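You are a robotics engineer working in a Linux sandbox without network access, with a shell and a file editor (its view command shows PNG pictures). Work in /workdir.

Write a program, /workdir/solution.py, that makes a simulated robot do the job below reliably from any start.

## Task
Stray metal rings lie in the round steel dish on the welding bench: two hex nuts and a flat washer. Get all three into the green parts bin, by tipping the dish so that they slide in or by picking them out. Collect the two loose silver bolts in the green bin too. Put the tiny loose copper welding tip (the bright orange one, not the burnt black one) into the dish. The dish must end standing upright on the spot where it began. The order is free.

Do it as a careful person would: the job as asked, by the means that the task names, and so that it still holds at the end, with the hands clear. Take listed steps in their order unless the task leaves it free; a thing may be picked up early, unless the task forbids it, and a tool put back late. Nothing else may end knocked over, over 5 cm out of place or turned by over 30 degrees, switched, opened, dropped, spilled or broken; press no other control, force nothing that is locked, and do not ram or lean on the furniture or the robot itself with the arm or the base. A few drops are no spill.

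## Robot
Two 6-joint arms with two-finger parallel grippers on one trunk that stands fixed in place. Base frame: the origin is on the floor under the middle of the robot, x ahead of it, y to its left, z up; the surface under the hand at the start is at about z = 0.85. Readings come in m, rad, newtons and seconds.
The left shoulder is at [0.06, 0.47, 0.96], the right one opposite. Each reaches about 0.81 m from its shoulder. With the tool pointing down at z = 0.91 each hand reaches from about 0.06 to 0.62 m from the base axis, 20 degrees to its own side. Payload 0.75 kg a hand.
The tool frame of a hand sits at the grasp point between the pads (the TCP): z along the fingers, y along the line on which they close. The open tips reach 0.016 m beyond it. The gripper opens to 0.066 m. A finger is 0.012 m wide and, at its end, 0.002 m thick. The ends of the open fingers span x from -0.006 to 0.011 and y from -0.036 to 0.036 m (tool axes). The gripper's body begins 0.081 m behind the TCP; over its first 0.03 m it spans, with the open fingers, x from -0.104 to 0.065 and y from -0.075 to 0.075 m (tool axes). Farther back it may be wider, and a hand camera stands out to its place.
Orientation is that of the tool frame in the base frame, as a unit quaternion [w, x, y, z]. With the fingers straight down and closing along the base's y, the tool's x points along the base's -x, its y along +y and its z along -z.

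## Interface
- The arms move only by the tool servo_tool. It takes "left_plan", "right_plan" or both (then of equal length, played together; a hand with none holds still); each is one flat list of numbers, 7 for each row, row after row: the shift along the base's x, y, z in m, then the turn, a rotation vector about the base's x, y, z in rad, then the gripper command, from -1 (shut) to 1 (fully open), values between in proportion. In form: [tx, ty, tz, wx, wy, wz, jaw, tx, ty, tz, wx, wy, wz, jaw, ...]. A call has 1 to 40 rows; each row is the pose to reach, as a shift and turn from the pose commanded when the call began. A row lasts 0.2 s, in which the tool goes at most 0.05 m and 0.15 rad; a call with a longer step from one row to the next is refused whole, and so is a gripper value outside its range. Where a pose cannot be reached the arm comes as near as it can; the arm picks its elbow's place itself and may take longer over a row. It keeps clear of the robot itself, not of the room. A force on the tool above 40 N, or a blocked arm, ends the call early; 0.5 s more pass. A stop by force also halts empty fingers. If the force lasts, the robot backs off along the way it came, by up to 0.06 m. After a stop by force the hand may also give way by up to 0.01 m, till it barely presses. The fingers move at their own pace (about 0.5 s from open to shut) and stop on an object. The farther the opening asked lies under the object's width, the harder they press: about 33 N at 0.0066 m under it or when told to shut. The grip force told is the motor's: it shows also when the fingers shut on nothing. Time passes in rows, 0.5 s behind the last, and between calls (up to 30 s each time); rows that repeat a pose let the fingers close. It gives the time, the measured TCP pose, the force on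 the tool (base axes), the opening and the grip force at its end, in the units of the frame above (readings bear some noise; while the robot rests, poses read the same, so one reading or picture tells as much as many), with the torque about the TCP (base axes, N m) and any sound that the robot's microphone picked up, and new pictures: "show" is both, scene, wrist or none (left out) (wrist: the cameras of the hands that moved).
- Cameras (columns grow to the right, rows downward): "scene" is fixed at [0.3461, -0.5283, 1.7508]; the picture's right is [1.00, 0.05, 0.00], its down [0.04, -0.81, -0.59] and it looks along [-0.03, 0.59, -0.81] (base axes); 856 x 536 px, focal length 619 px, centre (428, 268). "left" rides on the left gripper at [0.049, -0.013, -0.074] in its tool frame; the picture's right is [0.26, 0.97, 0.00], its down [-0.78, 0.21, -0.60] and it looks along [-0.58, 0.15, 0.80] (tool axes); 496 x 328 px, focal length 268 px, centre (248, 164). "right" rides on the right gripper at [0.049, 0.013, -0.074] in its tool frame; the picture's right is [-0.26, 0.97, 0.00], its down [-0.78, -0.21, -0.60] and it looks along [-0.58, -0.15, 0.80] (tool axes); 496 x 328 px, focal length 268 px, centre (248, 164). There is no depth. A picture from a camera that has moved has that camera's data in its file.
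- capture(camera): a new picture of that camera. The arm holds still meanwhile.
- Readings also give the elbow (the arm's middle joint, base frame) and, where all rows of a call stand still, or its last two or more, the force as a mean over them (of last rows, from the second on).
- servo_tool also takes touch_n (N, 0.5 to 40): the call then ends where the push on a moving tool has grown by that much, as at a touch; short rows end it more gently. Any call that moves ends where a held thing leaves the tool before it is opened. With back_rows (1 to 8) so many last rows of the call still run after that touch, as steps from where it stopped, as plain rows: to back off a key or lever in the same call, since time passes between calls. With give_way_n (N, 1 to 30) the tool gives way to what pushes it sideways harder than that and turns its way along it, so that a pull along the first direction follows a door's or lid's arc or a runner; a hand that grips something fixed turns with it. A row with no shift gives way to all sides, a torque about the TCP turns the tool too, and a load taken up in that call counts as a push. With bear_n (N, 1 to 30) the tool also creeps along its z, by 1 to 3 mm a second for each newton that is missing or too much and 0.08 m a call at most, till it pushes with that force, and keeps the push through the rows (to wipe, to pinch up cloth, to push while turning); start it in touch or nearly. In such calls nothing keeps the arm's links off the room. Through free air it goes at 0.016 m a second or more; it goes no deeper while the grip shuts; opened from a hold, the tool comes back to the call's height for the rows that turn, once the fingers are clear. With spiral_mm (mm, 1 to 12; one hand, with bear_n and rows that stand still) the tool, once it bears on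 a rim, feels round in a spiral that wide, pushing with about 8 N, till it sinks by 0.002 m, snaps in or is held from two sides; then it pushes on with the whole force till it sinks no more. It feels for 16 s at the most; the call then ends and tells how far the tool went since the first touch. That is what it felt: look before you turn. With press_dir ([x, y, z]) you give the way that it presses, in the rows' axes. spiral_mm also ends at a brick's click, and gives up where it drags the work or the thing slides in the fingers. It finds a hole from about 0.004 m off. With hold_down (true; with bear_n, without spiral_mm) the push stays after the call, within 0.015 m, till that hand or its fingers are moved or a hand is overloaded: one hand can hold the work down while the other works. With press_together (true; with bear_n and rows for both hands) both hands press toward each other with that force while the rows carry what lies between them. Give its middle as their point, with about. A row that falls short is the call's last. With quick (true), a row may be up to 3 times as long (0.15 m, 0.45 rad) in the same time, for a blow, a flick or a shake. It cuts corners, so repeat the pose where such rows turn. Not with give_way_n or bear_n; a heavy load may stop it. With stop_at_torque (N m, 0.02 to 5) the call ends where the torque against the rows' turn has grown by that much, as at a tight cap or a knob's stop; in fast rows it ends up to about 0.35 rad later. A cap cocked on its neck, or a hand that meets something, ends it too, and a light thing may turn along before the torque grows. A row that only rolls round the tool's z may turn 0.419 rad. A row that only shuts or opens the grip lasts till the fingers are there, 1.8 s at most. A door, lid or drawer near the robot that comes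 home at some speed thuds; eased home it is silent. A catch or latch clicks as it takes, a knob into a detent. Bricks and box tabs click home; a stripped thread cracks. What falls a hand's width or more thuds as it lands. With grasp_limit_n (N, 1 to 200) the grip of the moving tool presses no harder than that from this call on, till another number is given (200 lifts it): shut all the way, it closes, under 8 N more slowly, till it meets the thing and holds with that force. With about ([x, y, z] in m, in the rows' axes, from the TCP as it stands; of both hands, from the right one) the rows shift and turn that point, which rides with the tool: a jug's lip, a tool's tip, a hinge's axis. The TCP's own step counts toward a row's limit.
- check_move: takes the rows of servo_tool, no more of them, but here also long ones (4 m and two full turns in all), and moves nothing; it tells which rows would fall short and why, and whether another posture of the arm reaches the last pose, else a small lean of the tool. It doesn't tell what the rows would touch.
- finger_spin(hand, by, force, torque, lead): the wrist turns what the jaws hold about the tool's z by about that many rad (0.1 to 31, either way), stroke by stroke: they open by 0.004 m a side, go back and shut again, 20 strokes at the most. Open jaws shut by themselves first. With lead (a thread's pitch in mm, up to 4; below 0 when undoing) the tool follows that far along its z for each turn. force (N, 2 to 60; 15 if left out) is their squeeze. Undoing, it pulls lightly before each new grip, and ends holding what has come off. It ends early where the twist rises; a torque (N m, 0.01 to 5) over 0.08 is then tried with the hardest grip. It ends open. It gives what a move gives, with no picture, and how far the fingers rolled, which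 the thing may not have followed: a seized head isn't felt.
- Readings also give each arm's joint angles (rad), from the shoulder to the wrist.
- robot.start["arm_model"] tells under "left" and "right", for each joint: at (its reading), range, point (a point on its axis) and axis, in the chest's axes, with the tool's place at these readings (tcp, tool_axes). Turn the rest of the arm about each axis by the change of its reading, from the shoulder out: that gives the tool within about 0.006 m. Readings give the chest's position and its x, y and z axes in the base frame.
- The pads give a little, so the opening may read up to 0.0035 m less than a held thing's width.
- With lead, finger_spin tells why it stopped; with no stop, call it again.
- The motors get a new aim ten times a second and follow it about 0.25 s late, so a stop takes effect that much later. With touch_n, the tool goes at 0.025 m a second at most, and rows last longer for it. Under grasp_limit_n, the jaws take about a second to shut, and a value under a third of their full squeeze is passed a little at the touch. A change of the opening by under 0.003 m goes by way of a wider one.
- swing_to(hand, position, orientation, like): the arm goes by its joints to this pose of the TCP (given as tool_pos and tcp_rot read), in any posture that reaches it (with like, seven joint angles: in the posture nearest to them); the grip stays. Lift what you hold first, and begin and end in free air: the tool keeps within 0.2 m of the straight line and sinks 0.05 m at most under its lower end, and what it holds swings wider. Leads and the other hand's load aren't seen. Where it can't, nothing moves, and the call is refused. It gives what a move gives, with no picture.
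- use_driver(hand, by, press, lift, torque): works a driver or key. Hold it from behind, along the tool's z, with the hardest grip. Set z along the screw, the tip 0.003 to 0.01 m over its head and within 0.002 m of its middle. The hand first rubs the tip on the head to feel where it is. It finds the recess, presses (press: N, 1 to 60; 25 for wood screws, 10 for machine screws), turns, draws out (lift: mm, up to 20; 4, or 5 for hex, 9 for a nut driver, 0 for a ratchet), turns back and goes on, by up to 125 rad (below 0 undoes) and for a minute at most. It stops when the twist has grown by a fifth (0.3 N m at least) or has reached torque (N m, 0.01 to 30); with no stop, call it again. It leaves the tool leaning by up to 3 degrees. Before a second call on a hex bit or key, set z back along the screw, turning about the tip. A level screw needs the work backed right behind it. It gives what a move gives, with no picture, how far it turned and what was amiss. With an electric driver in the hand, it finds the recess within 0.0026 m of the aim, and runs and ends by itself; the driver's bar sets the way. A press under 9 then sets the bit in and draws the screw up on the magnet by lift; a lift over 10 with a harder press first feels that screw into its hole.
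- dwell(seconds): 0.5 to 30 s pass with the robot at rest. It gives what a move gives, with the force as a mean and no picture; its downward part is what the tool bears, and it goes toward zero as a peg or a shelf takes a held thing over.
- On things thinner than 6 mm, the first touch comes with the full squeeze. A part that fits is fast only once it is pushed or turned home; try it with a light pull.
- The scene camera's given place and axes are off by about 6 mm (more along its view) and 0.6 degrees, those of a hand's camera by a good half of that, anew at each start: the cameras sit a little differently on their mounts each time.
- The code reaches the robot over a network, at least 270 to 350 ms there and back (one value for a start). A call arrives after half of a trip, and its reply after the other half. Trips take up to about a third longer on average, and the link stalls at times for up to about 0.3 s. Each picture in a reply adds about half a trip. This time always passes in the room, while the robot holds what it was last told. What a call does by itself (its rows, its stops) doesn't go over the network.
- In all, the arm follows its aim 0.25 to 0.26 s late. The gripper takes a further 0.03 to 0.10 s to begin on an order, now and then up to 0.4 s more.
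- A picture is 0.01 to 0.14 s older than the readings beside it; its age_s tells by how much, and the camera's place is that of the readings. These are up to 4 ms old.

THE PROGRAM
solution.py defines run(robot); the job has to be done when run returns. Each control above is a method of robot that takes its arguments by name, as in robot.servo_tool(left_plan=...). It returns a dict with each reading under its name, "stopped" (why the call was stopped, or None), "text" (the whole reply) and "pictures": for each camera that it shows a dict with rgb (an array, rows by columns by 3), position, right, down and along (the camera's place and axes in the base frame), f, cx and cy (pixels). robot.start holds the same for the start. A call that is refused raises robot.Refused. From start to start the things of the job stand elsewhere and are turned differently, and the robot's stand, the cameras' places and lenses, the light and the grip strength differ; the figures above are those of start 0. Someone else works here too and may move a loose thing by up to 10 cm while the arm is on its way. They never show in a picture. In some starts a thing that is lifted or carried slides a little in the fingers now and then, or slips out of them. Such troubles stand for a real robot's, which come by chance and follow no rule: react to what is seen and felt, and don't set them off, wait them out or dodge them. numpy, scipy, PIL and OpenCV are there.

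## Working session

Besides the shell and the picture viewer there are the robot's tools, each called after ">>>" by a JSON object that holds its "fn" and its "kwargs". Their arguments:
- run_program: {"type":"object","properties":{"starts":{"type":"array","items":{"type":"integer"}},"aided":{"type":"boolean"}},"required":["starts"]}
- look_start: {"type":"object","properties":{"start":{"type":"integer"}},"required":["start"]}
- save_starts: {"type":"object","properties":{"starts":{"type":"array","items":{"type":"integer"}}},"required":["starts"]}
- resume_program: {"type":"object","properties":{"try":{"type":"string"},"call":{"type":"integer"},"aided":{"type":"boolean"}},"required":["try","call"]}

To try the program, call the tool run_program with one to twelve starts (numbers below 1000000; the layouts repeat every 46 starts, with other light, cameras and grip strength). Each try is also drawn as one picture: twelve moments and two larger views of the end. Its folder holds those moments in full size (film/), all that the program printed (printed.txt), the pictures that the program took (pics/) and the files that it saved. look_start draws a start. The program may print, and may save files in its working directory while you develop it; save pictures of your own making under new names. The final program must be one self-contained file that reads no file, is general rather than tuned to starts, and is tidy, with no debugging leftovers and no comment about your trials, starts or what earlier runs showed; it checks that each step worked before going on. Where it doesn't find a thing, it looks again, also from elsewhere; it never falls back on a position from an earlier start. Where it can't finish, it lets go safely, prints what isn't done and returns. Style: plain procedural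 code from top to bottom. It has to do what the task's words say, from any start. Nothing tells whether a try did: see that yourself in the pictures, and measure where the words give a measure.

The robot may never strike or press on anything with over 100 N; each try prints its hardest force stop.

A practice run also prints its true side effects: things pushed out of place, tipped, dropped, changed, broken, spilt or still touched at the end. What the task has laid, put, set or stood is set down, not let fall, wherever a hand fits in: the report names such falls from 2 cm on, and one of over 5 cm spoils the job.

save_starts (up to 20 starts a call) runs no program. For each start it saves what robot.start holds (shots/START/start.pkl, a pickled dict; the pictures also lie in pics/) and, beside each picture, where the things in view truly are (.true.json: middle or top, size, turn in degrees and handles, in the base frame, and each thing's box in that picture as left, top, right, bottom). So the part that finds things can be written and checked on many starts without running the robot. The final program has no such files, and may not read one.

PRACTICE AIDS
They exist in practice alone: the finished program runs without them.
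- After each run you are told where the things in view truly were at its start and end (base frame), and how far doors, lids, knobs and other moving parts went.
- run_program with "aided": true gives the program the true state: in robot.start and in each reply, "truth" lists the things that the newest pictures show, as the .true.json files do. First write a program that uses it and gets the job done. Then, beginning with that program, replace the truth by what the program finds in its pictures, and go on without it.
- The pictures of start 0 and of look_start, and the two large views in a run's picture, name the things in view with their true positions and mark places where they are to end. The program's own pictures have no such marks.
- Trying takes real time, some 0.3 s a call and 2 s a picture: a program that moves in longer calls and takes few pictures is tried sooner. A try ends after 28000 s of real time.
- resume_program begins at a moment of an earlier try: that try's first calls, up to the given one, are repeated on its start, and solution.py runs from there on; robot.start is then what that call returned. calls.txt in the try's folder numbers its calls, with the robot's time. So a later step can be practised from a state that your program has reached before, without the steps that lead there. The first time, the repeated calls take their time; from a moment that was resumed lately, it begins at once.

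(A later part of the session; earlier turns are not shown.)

```bash
cd /workdir; export OMP_NUM_THREADS=1 OPENBLAS_NUM_THREADS=1; python tmp/show.py 016_61:55-196 | cut -c1-220; sed -n '/^\[129\] PLAN/,/^\[156\]/p' runs/016_start61/notes.txt | cut -c1-170; grep calib runs/016_start61/notes.txt
```

```text
016_start61 [55] SEEN right dish [ 0.4285 -0.1085] washer dish [ 0.425 -0.09 ] 0.74; nut dish [ 0.449 -0.13 ] 0.72; nut dish [ 0.402 -0.13 ] 0.69; tip bench [ 0.577 -0.034] 0.69
016_start61 [65] SEEN left dish [ 0.427  -0.0995] washer dish [ 0.428 -0.081] 0.92; nut dish [ 0.405 -0.119] 0.66; nut dish [ 0.451 -0.119] 0.66
016_start61 [71] SEEN right dish [ 0.4225 -0.113 ] washer dish [ 0.426 -0.094] 0.99; nut dish [ 0.402 -0.132] 0.48
016_start61 [79] SEEN left dish [ 0.427  -0.0995] washer dish [ 0.428 -0.081] 0.93; nut dish [ 0.405 -0.119] 0.63; nut dish [ 0.451 -0.119] 0.62
016_start61 [89] SEEN right dish [ 0.418  -0.1055] washer dish [ 0.421 -0.087] 0.97; nut dish [ 0.398 -0.127] 0.50
016_start61 [100] SEEN left dish None nut dish [ 0.408 -0.122] 0.59; washer dish [ 0.432 -0.083] 0.46
016_start61 [110] SEEN right dish [ 0.4285 -0.107 ] washer dish [ 0.43  -0.088] 1.06; nut dish [ 0.452 -0.128] 0.95; nut dish [ 0.407 -0.127] 0.88
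016_start61 [119] SEEN left dish [ 0.4285 -0.0995] washer dish [ 0.429 -0.081] 0.94; nut dish [ 0.406 -0.12 ] 0.69; nut dish [ 0.452 -0.12 ] 0.50
016_start61 [129] SEEN right dish [ 0.4285 -0.107 ] washer dish [ 0.431 -0.09 ] 1.03; nut dish [ 0.453 -0.129] 0.85
016_start61 [140] SEEN left dish None nut dish [ 0.455 -0.122] 0.68; nut dish [ 0.408 -0.121] 0.56
016_start61 [142] SEEN left dish None nut dish [ 0.456 -0.121] 0.78
016_start61 [152] SEEN left dish None nut dish [ 0.457 -0.12 ] 0.79
016_start61 [164] SEEN right dish [ 0.424  -0.1025] nut dish [ 0.448 -0.126] 0.65; nut dish [ 0.4   -0.126] 0.58
016_start61 [172] SEEN right dish [ 0.427 -0.11 ] nut dish [ 0.451 -0.132] 0.65; nut dish [ 0.403 -0.132] 0.39
016_start61 [179] SEEN right dish [ 0.427 -0.107] tip bench [ 0.574 -0.03 ] 0.69; nut dish [ 0.448 -0.127] 0.66; nut dish [ 0.401 -0.127] 0.61
016_start61 [186] SEEN right dish [ 0.418 -0.11 ] nut dish [ 0.441 -0.13 ] 0.68; nut dish [ 0.395 -0.13 ] 0.66
016_start61 [195] SEEN left dish [ 0.433  -0.1025] nut dish [ 0.458 -0.121] 0.68; nut dish [ 0.411 -0.121] 0.48; tip bench [ 0.582 -0.023] 0.46
[129] PLAN washer [ 0.4305 -0.0895] left [156.  32.  -0.] 0.0 0.038 0.65 bin [0.4207 0.1083] [71.  5.  0.] 0.005 0.15
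[129] travel right [ 0.23 -0.47  1.06] top 1.015 t 375.4
[130]    move right 3 miss [ 0.3 -0.1 -1.4] lag [  3. -45. -22.   4.  10.   8.] [1 0 0 1 1 1] [4.4, 4.6, -5.5] 0.066
[133]    move right 1 miss [ 0.9  0.4 -0. ] lag [ -7. -23.   4.  -2.  -5.  -3.] [0 0 1 0 0 1] [10.4, 1.5, 7.7] 0.066
[133] travel left [ 0.395 -0.073  0.93 ] top 1.015 t 401.6
[136]    move left 1 miss [-2.1 -1.2  2. ] lag [  1.  -8.  -6.   3. -10.  -0.] [0 1 0 1 0 1] [-8.7, 21.7, -4.6] 0.038
[137] BINCHECK 155 0
[139]    move left 5 miss [1.1 0.1 1.9] lag [-0. -8.  8. 10. -8. -8.] [1 1 1 1 0 0] [0.6, -5.6, 5.5] 0.038
[140] SEEN left dish None nut dish [ 0.455 -0.122] 0.68; nut dish [ 0.408 -0.121] 0.56
[141]    move left 2 miss [-0.6  0.3  1.6] lag [  4.  -1. -22.   1.  -0.   2.] [1 1 0 1 0 1] [-11.5, 26.6, -0.5] 0.038
[142] SEEN left dish None nut dish [ 0.456 -0.121] 0.78
[143]    move left 2 miss [1.2 0.2 2.4] lag [  1.  -2. -20.   1.   3.  -1.] [1 1 0 1 0 0] [-13.7, 28.5, -1.5] 0.038
[144]    creep [0.9 1.5 6.2] 0.0 [-11.0, 25.4, 0.5]
[145]    creep [1.4 0.9 2.2] 0.0 [-8.9, 19.3, 1.8]
[146]    creep [-0.6 -0.9 -0.5] 0.0 [-9.9, 20.6, 1.8]
[147]    creep [-0.5 -1.5 -1.5] 1.0 [-10.6, 22.8, 0.5]
[148]    creep [-0.4 -1.4 -1.5] 2.9 [-13.5, 30.4, -0.1]
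[149]    creep [-0.  -1.5 -2. ] 4.5 [-10.1, 19.5, 2.7]
[150]    creep [ 0.5 -2.1 -1.6] 6.9 [-6.8, 15.2, 4.8]
[150] TOUCH 0.012 [ 0.5 -2.1 -1.6] 6.9 rot [-0.   0.3 -0.4]
[152] SEEN left dish None nut dish [ 0.457 -0.12 ] 0.79
[152] AIM washer False 32.0 -1.6 1.3 [0. 0.]
[153] GAP washer 0.0
[154] SETBACK the fingers missed the washer
[154] VIEW right [ 0.4305 -0.0895] 0.2 0.27
[154] travel left [0.23 0.47 1.06] top 1.03 t 440.0
[155]    move left 8 miss [ 0.5  2.7 -6.3] lag [ -0. -55.  -7.  -2.  -3.   2.] [1 0 1 0 1 1] [2.8, -2.0, -7.9] 0.0088
[158]    move left 1 miss [ 1.  -0.7  0.6] lag [  6. -18.   4.  -3.   5.  -5.] [1 0 1 0 1 0] [11.1, -1.6, 4.8] 0.0088
[158] travel right [ 0.364 -0.097  0.956] top 1.0 t 452.2
[160]    move right 1 miss [-1.5 -0.4  0.8] lag [  1.  -0. -14.  -8. -10.   6.] [1 1 0 0 0 1] [-7.1, -13.7, -3.1] 0.066
[161] BINCHECK 202 0
[163]    move right 3 miss [-0.9  1.   1.2] lag [ -2.  -2.   3.   3.  -7. -10.] [1 1 1 0 0 1] [1.5, 2.0, 7.2] 0.066
[164] SEEN right dish [ 0.424  -0.1025] nut dish [ 0.448 -0.126] 0.65; nut dish [ 0.4   -0.126] 0.58
[164] VIEW right [ 0.43  -0.088] 0.2 0.33
[164] travel right [ 0.413 -0.14   0.958] top 1.03 t 461.5
[165]    move right 4 miss [-1.4  1.2 -0.9] lag [  1. -40. -12.  -4.   1.   1.] [1 0 0 1 1 0] [-0.2, 0.3, -9.4] 0.066
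[168]    move right 1 miss [ 0.  -0.7 -0.6] lag [ -3. -38.   1.   7.  -7.  -6.] [0 0 1 1 0 0] [10.5, 10.0, 1.4] 0.066
[169] BINCHECK 203 0
[171]    move right 4 miss [ 1.4 -1.6  2.2] lag [ -1.   1.   3.  16.  -5. -12.] [0 1 1 1 0 0] [2.0, 1.0, 6.1] 0.066
[172] SEEN right dish [ 0.427 -0.11 ] nut dish [ 0.451 -0.132] 0.65; nut dish [ 0.403 -0.132] 0.39
[172] VIEW right [ 0.421 -0.087] 0.2 0.37
[172] travel right [ 0.381 -0.061  0.973] top 1.045 t 480.0
[173]    move right 5 miss [ 0.9 -1.1 -1. ] lag [ -1. -38. -14.   1.   3.   6.] [0 0 0 0 1 1] [0.7, 1.6, -9.4] 0.066
[175]    move right 1 miss [-1.4  0.6 -0.8] lag [ -0.  -1. -25.  -3.   9.   1.] [1 1 0 0 1 1] [-11.5, -27.0, -9.8] 0.066
[176] BINCHECK 146 0
[178]    move right 4 miss [-0.7  1.   0.1] lag [-3. -9.  7. -3. -6.  5.] [0 1 1 1 0 1] [2.5, 5.3, 6.2] 0.066
[179] SEEN right dish [ 0.427 -0.107] tip bench [ 0.574 -0.03 ] 0.69; nut dish [ 0.448 -0.127] 0.66; nut dish [ 0.401 -0.127] 0.61
[179] VIEW right [ 0.4285 -0.107 ] 0.2 0.38
[179] travel right [ 0.367 -0.154  0.951] top 1.045 t 494.4
[180]    move right 4 miss [-0.2  0.5 -1. ] lag [ -3. -49. -11.  -5.   2.  -3.] [0 0 0 0 1 0] [2.9, 5.8, -4.4] 0.066
[182]    move right 1 miss [-0.1 -0.4 -0.1] lag [ -5. -30.  -5.  19.   1. -23.] [0 0 1 0 0 0] [8.3, 12.7, 1.9] 0.066
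[183] BINCHECK 209 0
[185]    move right 5 miss [ 1.4 -0.7  1.8] lag [-2.  1.  3. -2. -9.  4.] [0 1 1 0 0 1] [0.6, 1.6, 5.1] 0.066
[186] SEEN right dish [ 0.418 -0.11 ] nut dish [ 0.441 -0.13 ] 0.68; nut dish [ 0.395 -0.13 ] 0.66
[186] VIEW left [ 0.4285 -0.107 ] 0.2 0.45
[186] travel right [ 0.23 -0.47  1.06] top 0.91 t 507.4
[189]    move right 1 miss [0.7 0.2 1. ] lag [ -2. -17. -11.   0.   4.   7.] [0 0 0 1 1 1] [3.8, 1.0, -7.5] 0.066
[189] travel left [ 0.389 -0.038  0.985] top 1.015 t 518.0
[191]    move left 1 miss [-0.8  1.   2. ] lag [ -5.  -2. -15.   4. -10.  -7.] [0 1 0 0 0 0] [-7.1, 10.7, 0.1] 0.0088
[192] BINCHECK 146 2
[194]    move left 2 miss [ 0.9  1.4 -0.8] lag [ 1. -4. -7. -2.  3.  1.] [1 1 1 0 0 1] [0.6, -0.6, 4.5] 0.0088
[195] SEEN left dish [ 0.433  -0.1025] nut dish [ 0.458 -0.121] 0.68; nut dish [ 0.411 -0.121] 0.48; tip bench [ 0.582 -0.023] 0.46
[195] VIEW right [ 0.4305 -0.0895] 0.2 0.52
[195] travel left [0.23 0.47 1.06] top 1.015 t 529.7
[196]    move left 2 miss [ 2.2  1.5 -2.1] lag [ -1. -50. -14.  -1.   2.   1.] [1 0 0 1 1 0] [3.5, -4.3, -6.0] 0.0088
[198]    move left 1 miss [-1.4  0.9  0.2] lag [ -3. -13.  -0.   2.  -1.  -6.] [1 0 1 1 1 1] [8.8, -0.6, 3.5] 0.0088
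[198] travel right [ 0.432 -0.157  0.952] top 0.91 t 541.1
[201]    move right 1 miss [-0.2 -0.5  0.1] lag [  3.  -2. -14.   8.  -3.   3.] [1 1 0 1 0 1] [-9.7, -6.3, 0.5] 0.066
[202] SEEN right dish [ 0.427  -0.1145] nut dish [ 0.405 -0.134] 0.84
[202] VIEW right [ 0.43  -0.088] 0.2 0.53
[202] travel right [ 0.394 -0.04   0.964] top 1.06 t 551.4
[203]    move right 6 miss [-1.5  0.3 -0.2] lag [  1. -36. -18.  -2.   3.  11.] [1 0 0 0 1 1] [-0.1, 1.9, -8.8] 0.066
[205]    move right 1 miss [ 0.1 -0.7  1.5] lag [  4.   5. -27.  -4.  13.   1.] [1 1 0 0 1 1] [-10.8, -21.1, -9.1] 0.066
[206] BINCHECK 154 0
[208]    move right 5 miss [1.1 0.7 0.8] lag [ 3. -6.  2.  0.  1.  2.] [1 1 1 0 0 1] [2.0, 3.0, 6.9] 0.066
[209] SEEN right dish [ 0.4255 -0.1055] nut dish [ 0.45  -0.124] 0.58; nut dish [ 0.403 -0.124] 0.56
[209] VIEW right [ 0.421 -0.087] 0.2 0.59
[209] travel right [ 0.36  -0.044  0.95 ] top 1.045 t 568.1
[210]    move right 5 miss [-1.2  1.8  2.1] lag [ -1. -35. -27.  -4.  19.  -8.] [1 0 0 0 1 0] [13.4, 23.8, 4.6] 0.066
[213]    move right 1 miss [-0.7  0.6 -0.7] lag [  3. -46.   2.  -7.  -4.   1.] [1 0 1 0 0 0] [5.0, 9.3, -1.6] 0.066
[214] BINCHECK 174 0
[216]    move right 5 miss [-1.5  1.2  1.4] lag [-0. -4.  3. -4. -6.  3.] [1 1 1 0 0 1] [1.3, 3.3, 6.2] 0.066
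[217] SEEN right dish [ 0.4225 -0.104 ] nut dish [ 0.402 -0.125] 0.60; nut dish [ 0.449 -0.125] 0.37
[217] VIEW left [ 0.4285 -0.107 ] 0.2 0.59
[217] travel right [ 0.23 -0.47  1.06] top 1.03 t 592.6
[218]    move right 4 miss [-3.2  2.   0.1] lag [ -3. -47.  -9.  -2.  -2.  -4.] [1 0 0 1 1 0] [0.0, -0.3, -8.8] 0.066
[221]    move right 1 miss [ 0.3 -0.  -0.5] lag [ -2. -17.  -1.   1.   6.   2.] [0 0 1 1 1 1] [10.1, 2.4, 5.7] 0.066
[221] travel left [ 0.43  -0.034  0.996] top 1.015 t 608.3
[223]    move left 1 miss [ 1.3 -0.   0.8] lag [ -4.  -7. -13.  -3.   0.  -4.] [0 1 0 0 0 0] [-14.8, 16.1, -4.9] 0.0088
[224] BINCHECK 155 0
[226]    move left 1 miss [-0.4 -0.1 -4. ] lag [ -1.  -8. -10.  -6.   4.   1.] [0 1 1 0 0 1] [6.8, -7.3, 4.7] 0.0088
[227] SEEN left dish [ 0.4345 -0.1055] nut dish [ 0.412 -0.123] 0.66; nut dish [ 0.46  -0.122] 0.61
[227] VIEW right [ 0.4285 -0.107 ] 0.2 0.7
[227] travel left [0.23 0.47 1.06] top 1.015 t 620.5
[228]    move left 2 miss [0.6 0.2 1. ] lag [ -3. -54.  -3.  -2.  -3.  -2.] [0 0 0 1 1 0] [7.1, -8.2, -3.0] 0.0088
[230]    move left 1 miss [0.3 0.9 2.3] lag [ -1. -20.  11.   0.  -6.  -2.] [1 0 1 1 1 1] [11.2, -0.5, 6.0] 0.0088
[230] travel right [ 0.48  -0.181  0.946] top 0.91 t 630.8
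[232]    move right 1 miss [-1.5  0.1  0.2] lag [  0.   4. -30.  10.  11.   4.] [1 1 0 1 1 1] [-28.0, -9.9, -3.1] 0.066
[233] SEEN right dish [ 0.4285 -0.1115] nut dish [ 0.405 -0.131] 0.78; nut dish [ 0.451 -0.132] 0.70
[233] VIEW left [0.2616 0.0349] 0.26 0.31
[233] travel right [ 0.23 -0.47  1.06] top 0.91 t 637.8
[235]    move right 1 miss [-0.2  0.4  0.7] lag [ -9. -17.   3.   0.  -7.  -6.] [0 0 1 0 0 0] [9.2, 1.8, 6.2] 0.066
[235] travel left [0.236 0.124 1.002] top 1.03 t 645.2
[238]    move left 1 miss [ 0.8 -0.8 -0.7] lag [ -2.  -4.   2. -10.   1.   5.] [0 1 1 0 0 1] [-1.2, 2.6, 2.1] 0.0088
[239] BINCHECK 209 0
[240]    !! swing_to None [('heard', 'thud')]
[241]    move left 2 miss [-1.4 -0.4  1.9] lag [ -0.   4.   6.  -7. -14.   7.] [0 1 1 0 0 1] [0.0, -0.9, 7.6] 0.0655
[242] SEEN left dish None 
[242] VIEW left [0.3322 0.2433] 0.26 0.19
[242] travel left [0.274 0.338 1.001] top 1.06 t 659.5
[243]    move left 3 miss [ 0.9  0.3 -0.6] lag [ -5. -30. -12.  -0.  -1.  -8.] [0 0 0 1 1 0] [1.8, -2.1, -9.9] 0.0655
[246]    move left 1 miss [-0.4  1.  -1.1] lag [  1. -16.  -2.  -8.   5.  -7.] [1 0 1 0 1 0] [13.1, -1.9, 4.4] 0.0655
[247] BINCHECK 209 0
[249]    move left 3 miss [-0.8  1.2  0.3] lag [  3.  13.  -0. -13.  -1.   6.] [1 1 1 0 0 1] [-0.8, 0.8, 7.3] 0.0655
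[250] SEEN left dish None bolt bench [0.431 0.455] 0.44
[250] VIEW left [ 0.5079 -0.0485] 0.26 0.67
[250] travel left [0.389 0.    1.01 ] top 1.045 t 678.8
[251]    move left 3 miss [-1.5  1.6  1. ] lag [ -5. -14. -12.  -2.  -9.  -6.] [1 0 0 1 1 0] [2.7, -1.5, -9.2] 0.0655
[253]    move left 1 miss [-1.2  0.6  1.1] lag [ -2.   0. -19.   1.  -3.   3.] [0 1 0 1 0 0] [-8.6, 15.8, -2.9] 0.0655
[254] BINCHECK 169 0
[256]    move left 2 miss [-1.7 -1.4  0.7] lag [ 0. -4. -1.  1.  0.  3.] [0 1 1 1 0 0] [0.3, -1.7, 6.5] 0.0655
[257] SEEN left dish [ 0.433 -0.098] nut dish [ 0.408 -0.121] 0.70; nut dish [ 0.455 -0.12 ] 0.69
[257] VIEW left [0.5785 0.1599] 0.26 0.36
[257] travel left [0.608 0.245 1.016] top 1.045 t 692.7
[258]    move left 2 miss [-1.3  0.9 -0.6] lag [ -3. -40. -20.   3.   3.   1.] [0 0 0 0 1 1] [0.8, 0.5, -9.1] 0.0655
[261]    move left 1 miss [-0.1  0.7  1.8] lag [  3.  -0. -19.  -7.   8.   2.] [1 1 0 0 1 1] [-22.4, 5.1, -7.7] 0.0655
[262] BINCHECK 209 0
[264]    move left 2 miss [0.3 0.4 0.5] lag [ 2. -3. -5. -2.  2.  0.] [1 1 1 0 0 1] [4.9, -1.8, 7.2] 0.0655
[265] SEEN left dish None tip bench [ 0.584 -0.021] 0.86
[265] VIEW left [0.42   0.0974] 0.2 0.64
[265] travel left [0.459 0.163 0.988] top 1.045 t 710.6
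[266]    move left 2 miss [ 0.3 -0.1 -0. ] lag [  3. -46. -19.  -3.   9.  -5.] [1 0 0 0 1 0] [6.1, -2.7, -5.8] 0.0655
[269]    move left 1 miss [0.2 0.4 5.9] lag [ -2. -43.   6.  -0.  -8.  -0.] [0 0 0 1 1 0] [0.0, -0.2, -4.3] 0.0655
[270] BINCHECK 209 0
[272]    move left 3 miss [-0.4 -0.7  0.8] lag [-1. -5.  3.  1. -5.  3.] [0 1 1 1 0 1] [4.2, -1.7, 7.6] 0.0655
[273] SEEN left dish None tip bench [ 0.584 -0.026] 0.89
[273] VIEW left [0.42   0.0974] 0.2 0.75
[273] travel left [0.349 0.125 1.   ] top 1.045 t 725.5
[274]    move left 3 miss [ 0.4 -0.  -0.7] lag [ -1. -49.  -8.  -9.   1.  -1.] [0 0 0 0 1 0] [6.7, -3.7, -5.1] 0.0655
[277]    move left 1 miss [-0.3  0.9 -0.7] lag [ -3. -32.  -4.  -1.  -2.   4.] [0 0 1 1 0 1] [7.3, -14.2, 1.5] 0.0655
[278] BINCHECK 195 0
[280]    move left 3 miss [-1.1 -1.3 -0. ] lag [ 2. -4.  3.  0. -7. -1.] [0 1 1 1 0 0] [0.2, -1.9, 7.6] 0.0655
[281] SEEN left dish [ 0.4255 -0.101 ] nut dish [ 0.45  -0.119] 0.71; nut dish [ 0.403 -0.12 ] 0.55
[281] VIEW left [0.42   0.0974] 0.2 0.79
[281] travel left [0.324 0.191 0.995] top 1.06 t 743.0
[282]    move left 3 miss [-1.  -0.5 -2. ] lag [  1. -36. -19.  -9.   5.  15.] [0 0 0 0 1 1] [1.7, -0.3, -9.3] 0.0655
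[285]    move left 1 miss [ 1.1 -0.2  0.2] lag [  1. -31.   5.  -4.  -6.  -1.] [1 0 1 0 0 0] [10.9, -8.2, 4.1] 0.0655
[286] BINCHECK 209 0
[288]    move left 4 miss [1.9 1.5 0.8] lag [ -2.   1.   4. -16.  -4.  11.] [1 1 1 0 0 1] [2.4, 0.5, 6.3] 0.0655
[289] SEEN left dish None bolt bench [0.401 0.304] 0.46
[289] VIEW left [0.35 0.  ] 0.26 0.64
[289] travel left [0.231 0.049 0.981] top 1.075 t 761.2
[290]    move left 4 miss [1.3 1.4 1. ] lag [ -6. -29.  -7.   5. -10.  -9.] [1 0 0 1 1 0] [1.8, -2.0, -9.4] 0.0655
[294]    move left 1 miss [-0.2  1.2 -0.5] lag [ -5.   2. -17.   9.   4.  -0.] [0 1 0 1 1 1] [-0.9, 14.1, -5.1] 0.0655
[295] BINCHECK 209 0
[297]    move left 5 miss [-1.5 -0.2  1.2] lag [-2.  3.  0.  8.  1. -4.] [0 1 1 1 0 0] [-2.4, -3.0, 7.1] 0.0655
[298] SEEN left dish None 
[298] VIEW left [0.35 0.25] 0.26 0.52
[298] travel left [0.33  0.337 1.013] top 1.045 t 782.6
[299]    move left 4 miss [-0.9 -0.   0. ] lag [ -5. -30. -17.   7.  12.  -8.] [0 0 0 0 1 1] [1.9, -0.9, -10.8] 0.0655
[301]    move left 1 miss [ 0.4  0.6 -0.1] lag [  4. -25.   5. -10.   0.   1.] [1 0 1 0 1 1] [13.0, -5.0, 3.1] 0.0655
[302] BINCHECK 209 0
[304]    move left 2 miss [0.7 1.1 1.2] lag [  4.   5.   3. -13.  -2.   8.] [1 1 1 0 0 1] [-0.8, 0.6, 8.0] 0.0655
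[305] SEEN left dish None 
[305] VIEW left [0.35 0.5 ] 0.26 0.17
[305] travel left [0.223 0.501 1.014] top 0.91 t 795.7
[308]    move left 1 miss [-1.1 -0.1  0.2] lag [ -1. -10.   4.  -9.  -4.  -6.] [1 0 1 0 1 0] [6.7, 9.4, 4.2] 0.0655
[309] SEEN left dish None 
< truncated lines 186-444 >
...bin [0.445 0.097] 0.81; nut bin [0.411 0.086] 0.66; nut bin [0.424 0.053] 0.61
[568] VIEW right [ 0.43  -0.104] 0.2 0.03
[568] travel left [0.23 0.47 1.06] top 1.03 t 1334.3
[569]    move left 4 miss [-0.1  1.  -1.4] lag [  2. -44. -17.   1.   1.  -1.] [1 0 0 1 1 1] [-1.5, 0.3, -8.0] 0.066
[571]    move left 1 miss [-0.  -0.7  1.1] lag [  4. -20.   7.  -1.  -4.  -1.] [1 0 1 0 1 0] [11.0, -2.0, 5.4] 0.066
[571] travel right [ 0.42  -0.136  0.968] top 0.985 t 1343.3
[573]    move right 1 miss [-0.  -1.3 -0.2] lag [  6.  -2. -20.  -2.  -1.   0.] [1 1 0 1 0 0] [-13.2, -12.4, -4.4] 0.0658
[574] BINCHECK 156 0
[576]    move right 1 miss [-0.3 -0.6  0. ] lag [ 1. -1. -5.  2.  0.  2.] [1 1 1 0 0 1] [3.2, 2.2, 7.2] 0.0658
[577] SEEN right dish [ 0.4285 -0.11  ] tip dish [ 0.429 -0.095] 0.95
[577] VIEW right [ 0.4305 -0.0895] 0.2 0.0
[577] travel right [ 0.413 -0.119  0.967] top 1.015 t 1351.8
[578]    move right 3 miss [-0.9  0.5 -0.8] lag [  1. -46. -11.  -3.  -3.   3.] [1 0 0 0 1 1] [0.1, -0.4, -7.9] 0.0658
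[580]    move right 1 miss [-0.7 -0.   1.1] lag [  0.  -4. -13.   2.  -0.   6.] [1 1 0 0 1 1] [-15.6, -17.0, -8.2] 0.0658
[581] BINCHECK 153 0
[583]    move right 3 miss [-0.4  1.6  1.2] lag [ 0. -6.  7.  2. -7.  4.] [1 1 1 1 0 1] [3.5, 1.5, 6.7] 0.0658
[584] SEEN right dish [ 0.4285 -0.11  ] tip dish [ 0.429 -0.093] 0.95
[584] VIEW left [ 0.43  -0.088] 0.2 0.06
[584] travel right [ 0.23 -0.47  1.06] top 1.015 t 1362.0
[585]    move right 3 miss [-0.   1.1 -1.7] lag [  3. -53.  -4.  -2.  -6.   4.] [1 0 0 1 1 1] [-0.2, -1.7, -10.1] 0.0658
[587]    move right 1 miss [ 0.7 -1.6  0.9] lag [  5. -21.   6.  -2.   0.  10.] [0 0 1 0 1 0] [10.7, 1.8, 4.9] 0.0658
[587] travel left [ 0.383 -0.067  0.96 ] top 1.03 t 1370.2
[589]    move left 1 miss [ 0.2 -0.5 -0.4] lag [ -3. -11.  -8.   2.  -6.  -3.] [0 1 0 1 0 0] [-13.3, 26.7, -7.9] 0.066
[590] BINCHECK 134 0
[592]    move left 4 miss [-0.7 -0.8  3.1] lag [ -1. -50.   8.   0.  -9.  -2.] [0 0 1 1 0 0] [15.0, -26.8, 5.2] 0.066
[593] SEEN left dish [ 0.433 -0.101] tip dish [ 0.435 -0.086] 0.94
[593] VIEW left [ 0.421 -0.087] 0.2 0.09
[593] travel left [ 0.365 -0.072  0.956] top 1.045 t 1380.5
[594]    move left 5 miss [-0.5 -1.4  1.6] lag [ -1. -50.  -8.   2.   4.   0.] [0 0 0 1 1 0] [6.7, -12.1, -0.9] 0.066
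[597]    move left 1 miss [-0.2  0.2 -0.6] lag [ -2. -49.  -2.  -1.  -3.   9.] [0 0 1 1 0 1] [9.9, -28.2, 4.7] 0.066
[598] BINCHECK 180 0
[600]    move left 5 miss [-2.8 -1.   1.2] lag [ 2. -5.  2.  5. -7. -4.] [0 1 1 1 0 0] [0.6, -5.0, 6.5] 0.066
[601] SEEN left dish [ 0.4285 -0.1025] tip dish [ 0.434 -0.085] 0.96
[601] VIEW right [ 0.4285 -0.11  ] 0.2 0.12
[601] travel left [0.23 0.47 1.06] top 1.015 t 1398.9
[602]    move left 3 miss [-1.3  0.9 -1.8] lag [ -3. -45. -24.   2.   7.  -2.] [0 0 0 0 1 1] [0.0, 0.4, -9.5] 0.066
[605]    move left 1 miss [-0.5  0.  -1. ] lag [  2. -15.  -3.  -3.   5.  -3.] [1 0 1 0 1 0] [11.1, 0.2, 5.6] 0.066
[605] travel right [ 0.376 -0.139  0.953] top 0.91 t 1410.2
[608]    move right 1 miss [ 0.8 -0.3  3.2] lag [  7.   5. -17.   0.   5.   1.] [1 1 0 0 0 0] [-4.7, -5.4, 1.6] 0.0658
[609] SEEN right dish [ 0.4225 -0.1115] tip dish [ 0.426 -0.091] 0.95
[609] VIEW right [ 0.4285 -0.11  ] 0.2 0.11
[609] travel right [ 0.375 -0.159  0.944] top 0.97 t 1419.4
[610]    move right 1 miss [-1.6 -0.6 -1.5] lag [  3. -32. -20.  -6.   7.   3.] [1 0 0 1 1 0] [0.5, 0.3, -9.3] 0.0658
[613]    move right 1 miss [-0.9  0.2 -0.3] lag [ -4. -33.   0.   1.  -0.  -3.] [0 0 1 1 1 1] [9.1, 7.5, -4.6] 0.0658
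[614] BINCHECK 209 0
[616]    move right 2 miss [ 2.  -1.3  1.9] lag [  0.   1.   7.  41.  -7. -42.] [0 1 1 1 0 0] [1.0, -0.8, 5.4] 0.0658
[617] SEEN right dish [ 0.4285 -0.1145] tip dish [ 0.43  -0.099] 0.95
[617] VIEW right [ 0.4305 -0.0895] 0.2 0.16
[617] travel right [ 0.47  -0.117  0.967] top 1.045 t 1437.3
[618]    move right 6 miss [ 0.7 -1.6  2. ] lag [  0. -29. -11.   5.  -2.  -4.] [0 0 0 0 1 1] [0.8, -0.1, -9.0] 0.0658
[620]    move right 1 miss [ 0.2 -0.5  1. ] lag [ -2.  -0. -20.   3.   8.   8.] [0 1 0 1 1 1] [-25.2, -13.7, -9.9] 0.0658
[621] BINCHECK 150 0
[623]    move right 4 miss [ 1.5 -0.2 -0.9] lag [ -2. -10.   5.  -0.  -2.  -2.] [0 1 1 0 0 0] [4.5, 2.7, 7.0] 0.0658
[624] SEEN right dish [ 0.427  -0.1085] tip dish [ 0.433 -0.092] 0.85
[624] VIEW right [ 0.43  -0.088] 0.2 0.2
[624] travel right [ 0.464 -0.093  0.971] top 1.045 t 1448.9
[625]    move right 4 miss [ 0.9 -0.4 -3. ] lag [ -3. -50.  -1.   7.   6.   7.] [0 0 1 1 1 1] [29.6, 17.4, 5.9] 0.0658
[628]    move right 1 miss [2.5 1.6 2.2] lag [  1. -47.  -4.   4.   4.   1.] [1 0 0 0 0 0] [26.1, 21.3, 9.1] 0.0658
[629] BINCHECK 118 0
[631]    move right 4 miss [-1.7  0.3 -3.8] lag [  1. -14.   1.   1. -10.  -3.] [1 1 1 1 0 0] [-16.6, -14.8, -2.8] 0.0658
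[632] SEEN right dish [ 0.4285 -0.107 ] tip dish [ 0.435 -0.092] 0.95
[632] VIEW right [ 0.421 -0.087] 0.2 0.24
[632] travel right [ 0.352 -0.1    0.948] top 1.03 t 1466.7
[633]    move right 4 miss [0.8 1.7 1.4] lag [  0. -39. -23.   7.  21.   8.] [1 0 0 1 1 1] [22.2, 18.7, 5.6] 0.0658
[636]    move right 1 miss [ 0.   0.6 -0. ] lag [  3. -37.   0.  -4.   1.   2.] [1 0 1 0 0 1] [8.9, 14.9, 3.3] 0.0658
[637] BINCHECK 209 0
[639]    move right 5 miss [-1.4 -0.3  2. ] lag [ 1.  4. -2. -5. -5.  4.] [1 1 1 0 0 1] [0.9, 1.1, 7.7] 0.0658
[640] SEEN right dish [ 0.4195 -0.107 ] tip dish [ 0.426 -0.09 ] 0.90
[640] VIEW left [ 0.4285 -0.11  ] 0.2 0.27
[640] travel right [ 0.23 -0.47  1.06] top 1.0 t 1484.6
[641]    move right 3 miss [-1.6 -0.3  0.9] lag [  0. -33. -14.   0.  -4.  -4.] [1 0 0 1 1 0] [0.5, 0.1, -9.2] 0.0658
[643]    move right 1 miss [-0.9 -0.2  0.6] lag [  0. -14.   1.   0.   0.  -1.] [0 0 1 1 1 0] [11.2, 1.6, 5.7] 0.0658
[643] travel left [ 0.421 -0.069  0.984] top 1.045 t 1492.6
[646]    move left 1 miss [0.4 0.5 0.5] lag [ -5.  -4. -19.   2.   0.  -4.] [0 1 0 0 0 1] [-16.3, 25.2, -8.6] 0.066
[647] BINCHECK 136 0
[649]    move left 4 miss [-1.5 -0.5  1.2] lag [ -1.  -8.  -9.   4. -10.  -3.] [0 1 0 1 0 0] [-11.9, 18.2, -3.2] 0.066
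[650] SEEN left dish [ 0.433 -0.104] tip dish [ 0.438 -0.085] 0.74
[650] VIEW left [ 0.4285 -0.11  ] 0.2 0.31
[650] travel left [ 0.388 -0.045  0.979] top 1.045 t 1505.0
[651]    move left 4 miss [-1.7 -0.3 -4.3] lag [  0. -55.  -0.   0.  -2.  -4.] [0 0 1 1 1 0] [8.1, -14.1, -1.1] 0.066
[654]    move left 1 miss [-0.2  0.9 -0.3] lag [  1. -45.  -3.   2.  -5.  -9.] [1 0 1 0 0 0] [14.9, -20.8, 4.7] 0.066
[655] BINCHECK 142 0
[657]    move left 4 miss [-1.5 -0.7  0.9] lag [ 0. -2. -6. -0.  4.  4.] [0 1 1 0 0 1] [2.5, -2.4, 6.6] 0.066
[658] SEEN left dish [ 0.4315 -0.101 ] tip dish [ 0.439 -0.084] 0.88
[658] VIEW left [0.2616 0.0349] 0.26 0.21
[658] travel left [0.236 0.124 1.001] top 1.03 t 1522.7
[659]    move left 3 miss [ 0.1 -1.3 -1.1] lag [  0. -55.  -3.  -9.  -5.   5.] [0 0 0 1 1 0] [0.1, 0.8, -9.2] 0.066
[662]    move left 1 miss [-0.5 -0.2 -0.3] lag [ -2. -28.  -1.   4.  -1.  -5.] [0 0 1 1 0 1] [6.6, -13.7, 3.6] 0.066
[663] BINCHECK 209 0
[665]    move left 2 miss [-1.2  0.6  0.1] lag [  1.   4.  -4. -17.  -1.  22.] [0 1 1 0 0 1] [0.4, -0.1, 7.6] 0.066
[666] SEEN left dish None 
[666] VIEW left [0.3322 0.2433] 0.26 0.14
[666] travel left [0.287 0.338 1.002] top 1.06 t 1540.8
[667]    move left 3 miss [-2.6  0.8 -0.1] lag [  4. -23. -15.  -9.  -5.   4.] [0 0 0 1 1 0] [2.7, -2.0, -9.5] 0.066
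[670]    move left 1 miss [ 0.5  0.4 -0.7] lag [  3. -22.  -0.  -4.   6.  -9.] [1 0 1 0 1 0] [13.3, -1.8, 3.2] 0.066
[671] BINCHECK 209 0
[673]    move left 3 miss [-0.   1.4  0.3] lag [  1.   7.   1. -10.  -3.   3.] [1 1 1 0 0 1] [0.3, 0.0, 6.5] 0.066
[674] SEEN left dish None 
[674] VIEW right [ 0.5079 -0.0485] 0.26 0.48
[674] travel left [0.23 0.47 1.06] top 0.91 t 1558.8
[676]    move left 1 miss [-1.1  0.1 -0.7] lag [ -7. -13. -18.   4.   3.   1.] [0 0 0 1 1 1] [3.3, -1.0, -8.0] 0.066
[676] travel right [ 0.509 -0.125  1.009] top 0.91 t 1565.8
[679]    move right 1 miss [ 0.9 -0.4  3.6] lag [  5.  -5.  -3.   3. -13.   3.] [1 1 0 1 0 1] [-14.6, -9.2, -2.4] 0.0658
[680] SEEN right dish [ 0.43 -0.11] tip dish [ 0.436 -0.095] 0.84
[680] VIEW left [0.5785 0.1599] 0.26 0.27
[680] travel right [ 0.23 -0.47  1.06] top 0.91 t 1574.1
[683]    move right 1 miss [-0.9  0.4  0.6] lag [ -9. -14.   1.   0.   0.  -9.] [0 0 1 0 1 0] [10.8, 1.9, 5.3] 0.0658
[683] travel left [0.57  0.257 1.005] top 0.91 t 1583.0
[685]    move left 1 miss [-2.2 -0.5  0.5] lag [  1.   8. -35. -13.  11.  -7.] [0 1 0 0 1 0] [-30.2, 6.1, -6.8] 0.066
[686] SEEN left dish None 
[686] VIEW left [0.42   0.0974] 0.2 0.45
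[686] travel left [0.456 0.114 0.971] top 1.045 t 1588.5
[687]    move left 3 miss [ 0.4 -0.4 -2.1] lag [ -2. -53. -10.  -4.   2.  -0.] [0 0 0 0 1 0] [-1.2, 0.6, -9.1] 0.066
[690]    move left 1 miss [-0.   0.6 -1.2] lag [ -3. -43.  -7.   0.   7.  -1.] [0 0 1 1 1 1] [22.8, -20.1, 7.4] 0.066
[691] BINCHECK 181 0
[693]    move left 4 miss [-1.1 -1.4  1.9] lag [ 1.  0. -5.  1.  2.  3.] [0 1 1 1 0 1] [3.7, -3.4, 7.5] 0.066
[694] SEEN left dish None bolt bin [0.446 0.098] 0.89; bolt bin [0.481 0.086] 0.85; nut bin [0.413 0.087] 0.81; nut bin [0.425 0.055] 0.56
[694] VIEW right [0.42   0.0974] 0.2 0.49
[694] travel left [0.23 0.47 1.06] top 1.03 t 1604.5
[695]    move left 3 miss [-1.7 -1.2  1. ] lag [  2. -40. -20.  -1.   7.   2.] [0 0 0 1 1 0] [4.3, -3.5, -5.3] 0.066
[697]    move left 1 miss [ 0.1  1.2 -0.4] lag [ -5. -20.   2.   2.  -6. -10.] [1 0 1 1 0 0] [11.0, -1.4, 8.2] 0.066
[697] travel right [0.347 0.09  1.009] top 1.015 t 1613.5
[700]    move right 1 miss [ 1.1 -0.1 -1.4] lag [  5.  -8. -19.  -4.   2.  -7.] [1 1 0 0 0 0] [-9.2, -28.5, -6.2] 0.0658
[701] BINCHECK 183 0
[703]    move right 1 miss [-1.5  0.6 -1. ] lag [  1. -55.   7.  -8. -10.   6.] [1 0 1 0 0 1] [9.9, 33.0, 5.4] 0.0658
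[704] SEEN right dish None nut bin [0.409 0.082] 0.90; bolt bin [0.446 0.098] 0.89; nut bin [0.422 0.049] 0.47
[704] VIEW left [0.42   0.0974] 0.2 0.59
[704] travel right [ 0.23 -0.47  1.06] top 1.015 t 1625.4
[705]    move right 1 miss [-2.1  0.8  0.3] lag [  0. -10.  -7.  -2.  -3.   4.] [1 1 0 1 1 0] [-3.9, -12.8, -1.0] 0.0658
[708]    move right 1 miss [-0.1 -0.4  0.6] lag [ -2. -14.   1.   3.   4.   5.] [0 0 1 1 1 1] [10.9, 2.3, 5.8] 0.0658
[708] travel left [0.424 0.08  0.976] top 1.03 t 1637.1
[710]    move left 1 miss [ 0.3 -1.8  2.2] lag [ -1. -16.  11.  -3.  -9.  -5.] [0 1 0 0 1 0] [-20.9, 22.2, -11.2] 0.066
[711] BINCHECK 169 0
[713]    move left 3 miss [-2.7 -1.4  1.8] lag [ 1.  1. -7. -0. -1.  1.] [0 1 1 0 0 1] [3.8, -3.7, 7.4] 0.066
[714] SEEN left dish None nut bin [0.411 0.082] 0.82; bolt bin [0.447 0.098] 0.43
[714] VIEW left [0.35 0.  ] 0.26 0.38
[714] travel left [0.252 0.048 0.99 ] top 1.03 t 1646.1
[715]    move left 3 miss [ 0.8 -1.4  1.6] lag [ -1. -57.  11.  -6.  -9.  -4.] [0 0 0 0 1 0] [10.2, -10.7, -0.8] 0.066
[717]    move left 1 miss [-1.9  0.5 -1.5] lag [  0. -33.  -5.   3.  -2.  -1.] [0 0 1 1 0 0] [4.9, -15.7, 1.7] 0.066
[718] BINCHECK 209 0
[720]    move left 2 miss [ 0.4 -0.6  0.6] lag [ 1. -3.  3.  8. -2. -1.] [1 1 1 1 0 0] [-1.6, -1.4, 6.8] 0.066
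[721] SEEN left dish None 
[721] VIEW left [0.35 0.25] 0.26 0.33
[721] travel left [0.236 0.263 0.982] top 1.03 t 1657.5
[722]    move left 2 miss [ 1.6  0.4 -0.7] lag [ -1. -37. -13.  -1.   3.   1.] [1 0 0 0 1 1] [0.1, -0.9, -11.5] 0.066
[725]    move left 1 miss [-0.3  0.4 -0.1] lag [ -2. -17.  -0.   2.   2.   5.] [0 0 1 1 1 1] [5.2, -12.8, 2.2] 0.066
[726] BINCHECK 209 0
[728]    move left 3 miss [-1.8 -0.4  0. ] lag [  6.   4.   3.   9. -12.   0.] [0 1 1 1 0 0] [-1.3, 1.5, 8.7] 0.066
[729] SEEN left dish None 
[729] VIEW left [0.35 0.5 ] 0.26 0.15
[729] travel left [0.239 0.517 1.011] top 1.045 t 1676.6
[730]    move left 4 miss [-1.6 -0.1 -0.2] lag [  4. -17. -14.  -0.  -2.   6.] [0 0 0 0 1 1] [3.5, -3.8, -9.8] 0.066
[734]    move left 1 miss [-1.1 -0.2 -0.6] lag [-1. -8. -2. -7.  2. -4.] [1 0 1 0 1 0] [5.4, 8.6, 2.8] 0.066
[735] BINCHECK 209 0
[737]    move left 2 miss [-1.2 -0.3  0.1] lag [-7. 12.  0. -7. -7.  5.] [0 1 1 0 0 1] [-4.4, -3.3, 7.8] 0.066
[738] SEEN left dish None 
[738] VIEW right [ 0.35 -0.25] 0.26 0.31
[738] travel left [0.23 0.47 1.06] top 0.91 t 1698.2
[740]    move left 1 miss [-1.  -1.4  0.2] lag [  2.   9. -16.   4.   3.   7.] [0 1 0 1 1 1] [-9.0, 1.5, -10.5] 0.066
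[740] travel right [ 0.281 -0.356  0.998] top 0.91 t 1707.5
[742]    move right 1 miss [ 0.7 -1.8 -0.3] lag [-1.  3.  4. 11. -2. -1.] [0 1 1 1 0 1] [1.1, -0.5, 7.6] 0.0658
[743] SEEN right dish None 
[743] VIEW right [ 0.35 -0.5 ] 0.26 0.16
[743] travel right [ 0.235 -0.53   1.002] top 0.91 t 1712.9
[745]    move right 1 miss [ 1.2 -0.8 -0.9] lag [-15. -23.   5.   1.  13.  -7.] [0 0 1 0 1 0] [7.4, -10.6, 0.7] 0.0658
[746] SEEN right dish None 
[746] VIEW right [0.6 0. ] 0.26 0.46
[746] travel right [ 0.544 -0.082  0.995] top 1.03 t 1720.3
[747]    move right 2 miss [-0.2 -1.3 -1.6] lag [ -3. -19. -15.   1.   9.   7.] [0 0 0 0 1 1] [3.4, -1.9, -9.7] 0.0658
[750]    move right 1 miss [-0.3  0.1  0.1] lag [  3.  -6. -13.  -3.  -7.   3.] [1 1 0 0 0 0] [-15.4, -11.8, -1.4] 0.0658
[751] BINCHECK 142 0
[753]    move right 2 miss [-1.   0.7  1.1] lag [ 1. -4.  0.  3. -5. -6.] [1 1 1 1 0 0] [3.1, 2.5, 7.1] 0.0658
[754] SEEN right dish None tip dish [ 0.435 -0.095] 0.89
[754] VIEW left [0.6  0.25] 0.26 0.46
[754] travel right [ 0.23 -0.47  1.06] top 1.03 t 1740.3
[755]    move right 2 miss [-2.   0.8  0.3] lag [ -1. -45. -12.   8.  -7.  -7.] [1 0 0 0 1 1] [-0.1, -0.4, -8.9] 0.0658
[758]    move right 1 miss [-0.2 -1.2 -0.9] lag [ -2. -16.  -3.   2.   6.   7.] [0 0 1 0 1 1] [10.8, 1.6, 5.8] 0.0658
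[758] travel left [0.538 0.317 1.004] top 0.91 t 1752.7
[761]    move left 1 miss [-0.6  0.2 -0.6] lag [ -3.  -3. -15.  -4.  -7.   0.] [0 1 0 0 0 1] [-14.9, 5.0, -2.9] 0.066
[762] SEEN left dish None 
[762] VIEW left [0.6 0.5] 0.26 0.36
[762] travel left [0.503 0.463 0.995] top 0.91 t 1761.5
[765]    move left 1 miss [0.5 2.  0. ] lag [ -3. -33.   0.  12.   2. -14.] [1 0 1 1 0 0] [13.4, -0.5, -2.3] 0.066
[766] SEEN left dish None 
[766] VIEW right [ 0.6  -0.25] 0.26 0.5
[766] travel left [0.23 0.47 1.06] top 0.91 t 1776.2
[769]    move left 1 miss [0.8 0.4 0.2] lag [  2. -20. -11.  -5.   3.   5.] [1 0 0 0 1 1] [3.2, 0.1, -7.5] 0.066
[769] travel right [ 0.587 -0.366  0.995] top 0.91 t 1786.2
[771]    move right 1 miss [-0.4 -2.2 -0. ] lag [ -1.   0. -22.  11.   7.   7.] [0 1 0 1 1 1] [-32.1, 2.4, -6.0] 0.0658
[772] SEEN right dish None 
[772] VIEW right [ 0.6 -0.5] 0.26 0.37
[772] travel right [ 0.502 -0.489  0.977] top 0.91 t 1791.5
[775]    move right 1 miss [ 0.5 -0.2  0. ] lag [ -0. -35.   2.  14. -12. -19.] [1 0 1 0 0 0] [15.5, 1.7, -1.7] 0.0658
[776] SEEN right dish None 
[776] HOME [ 0.427 -0.11 ] [ 0.43 -0.11]
[776] travel right [ 0.23 -0.47  1.06] top 0.91 t 1804.3
[778]    move right 1 miss [0.2 0.3 0.7] lag [ -3. -17. -12.   0.   2.   4.] [0 0 0 1 1 1] [2.4, -0.7, -8.5] 0.0658
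[42] calib [0.86, 2.02] [ 0.42    0.0974 -0.3266] [ 2.2  0.5  0.  -3.5 -1.1  2.3 -1.4  0.1  0.2  1.   0.  -2.6]
```

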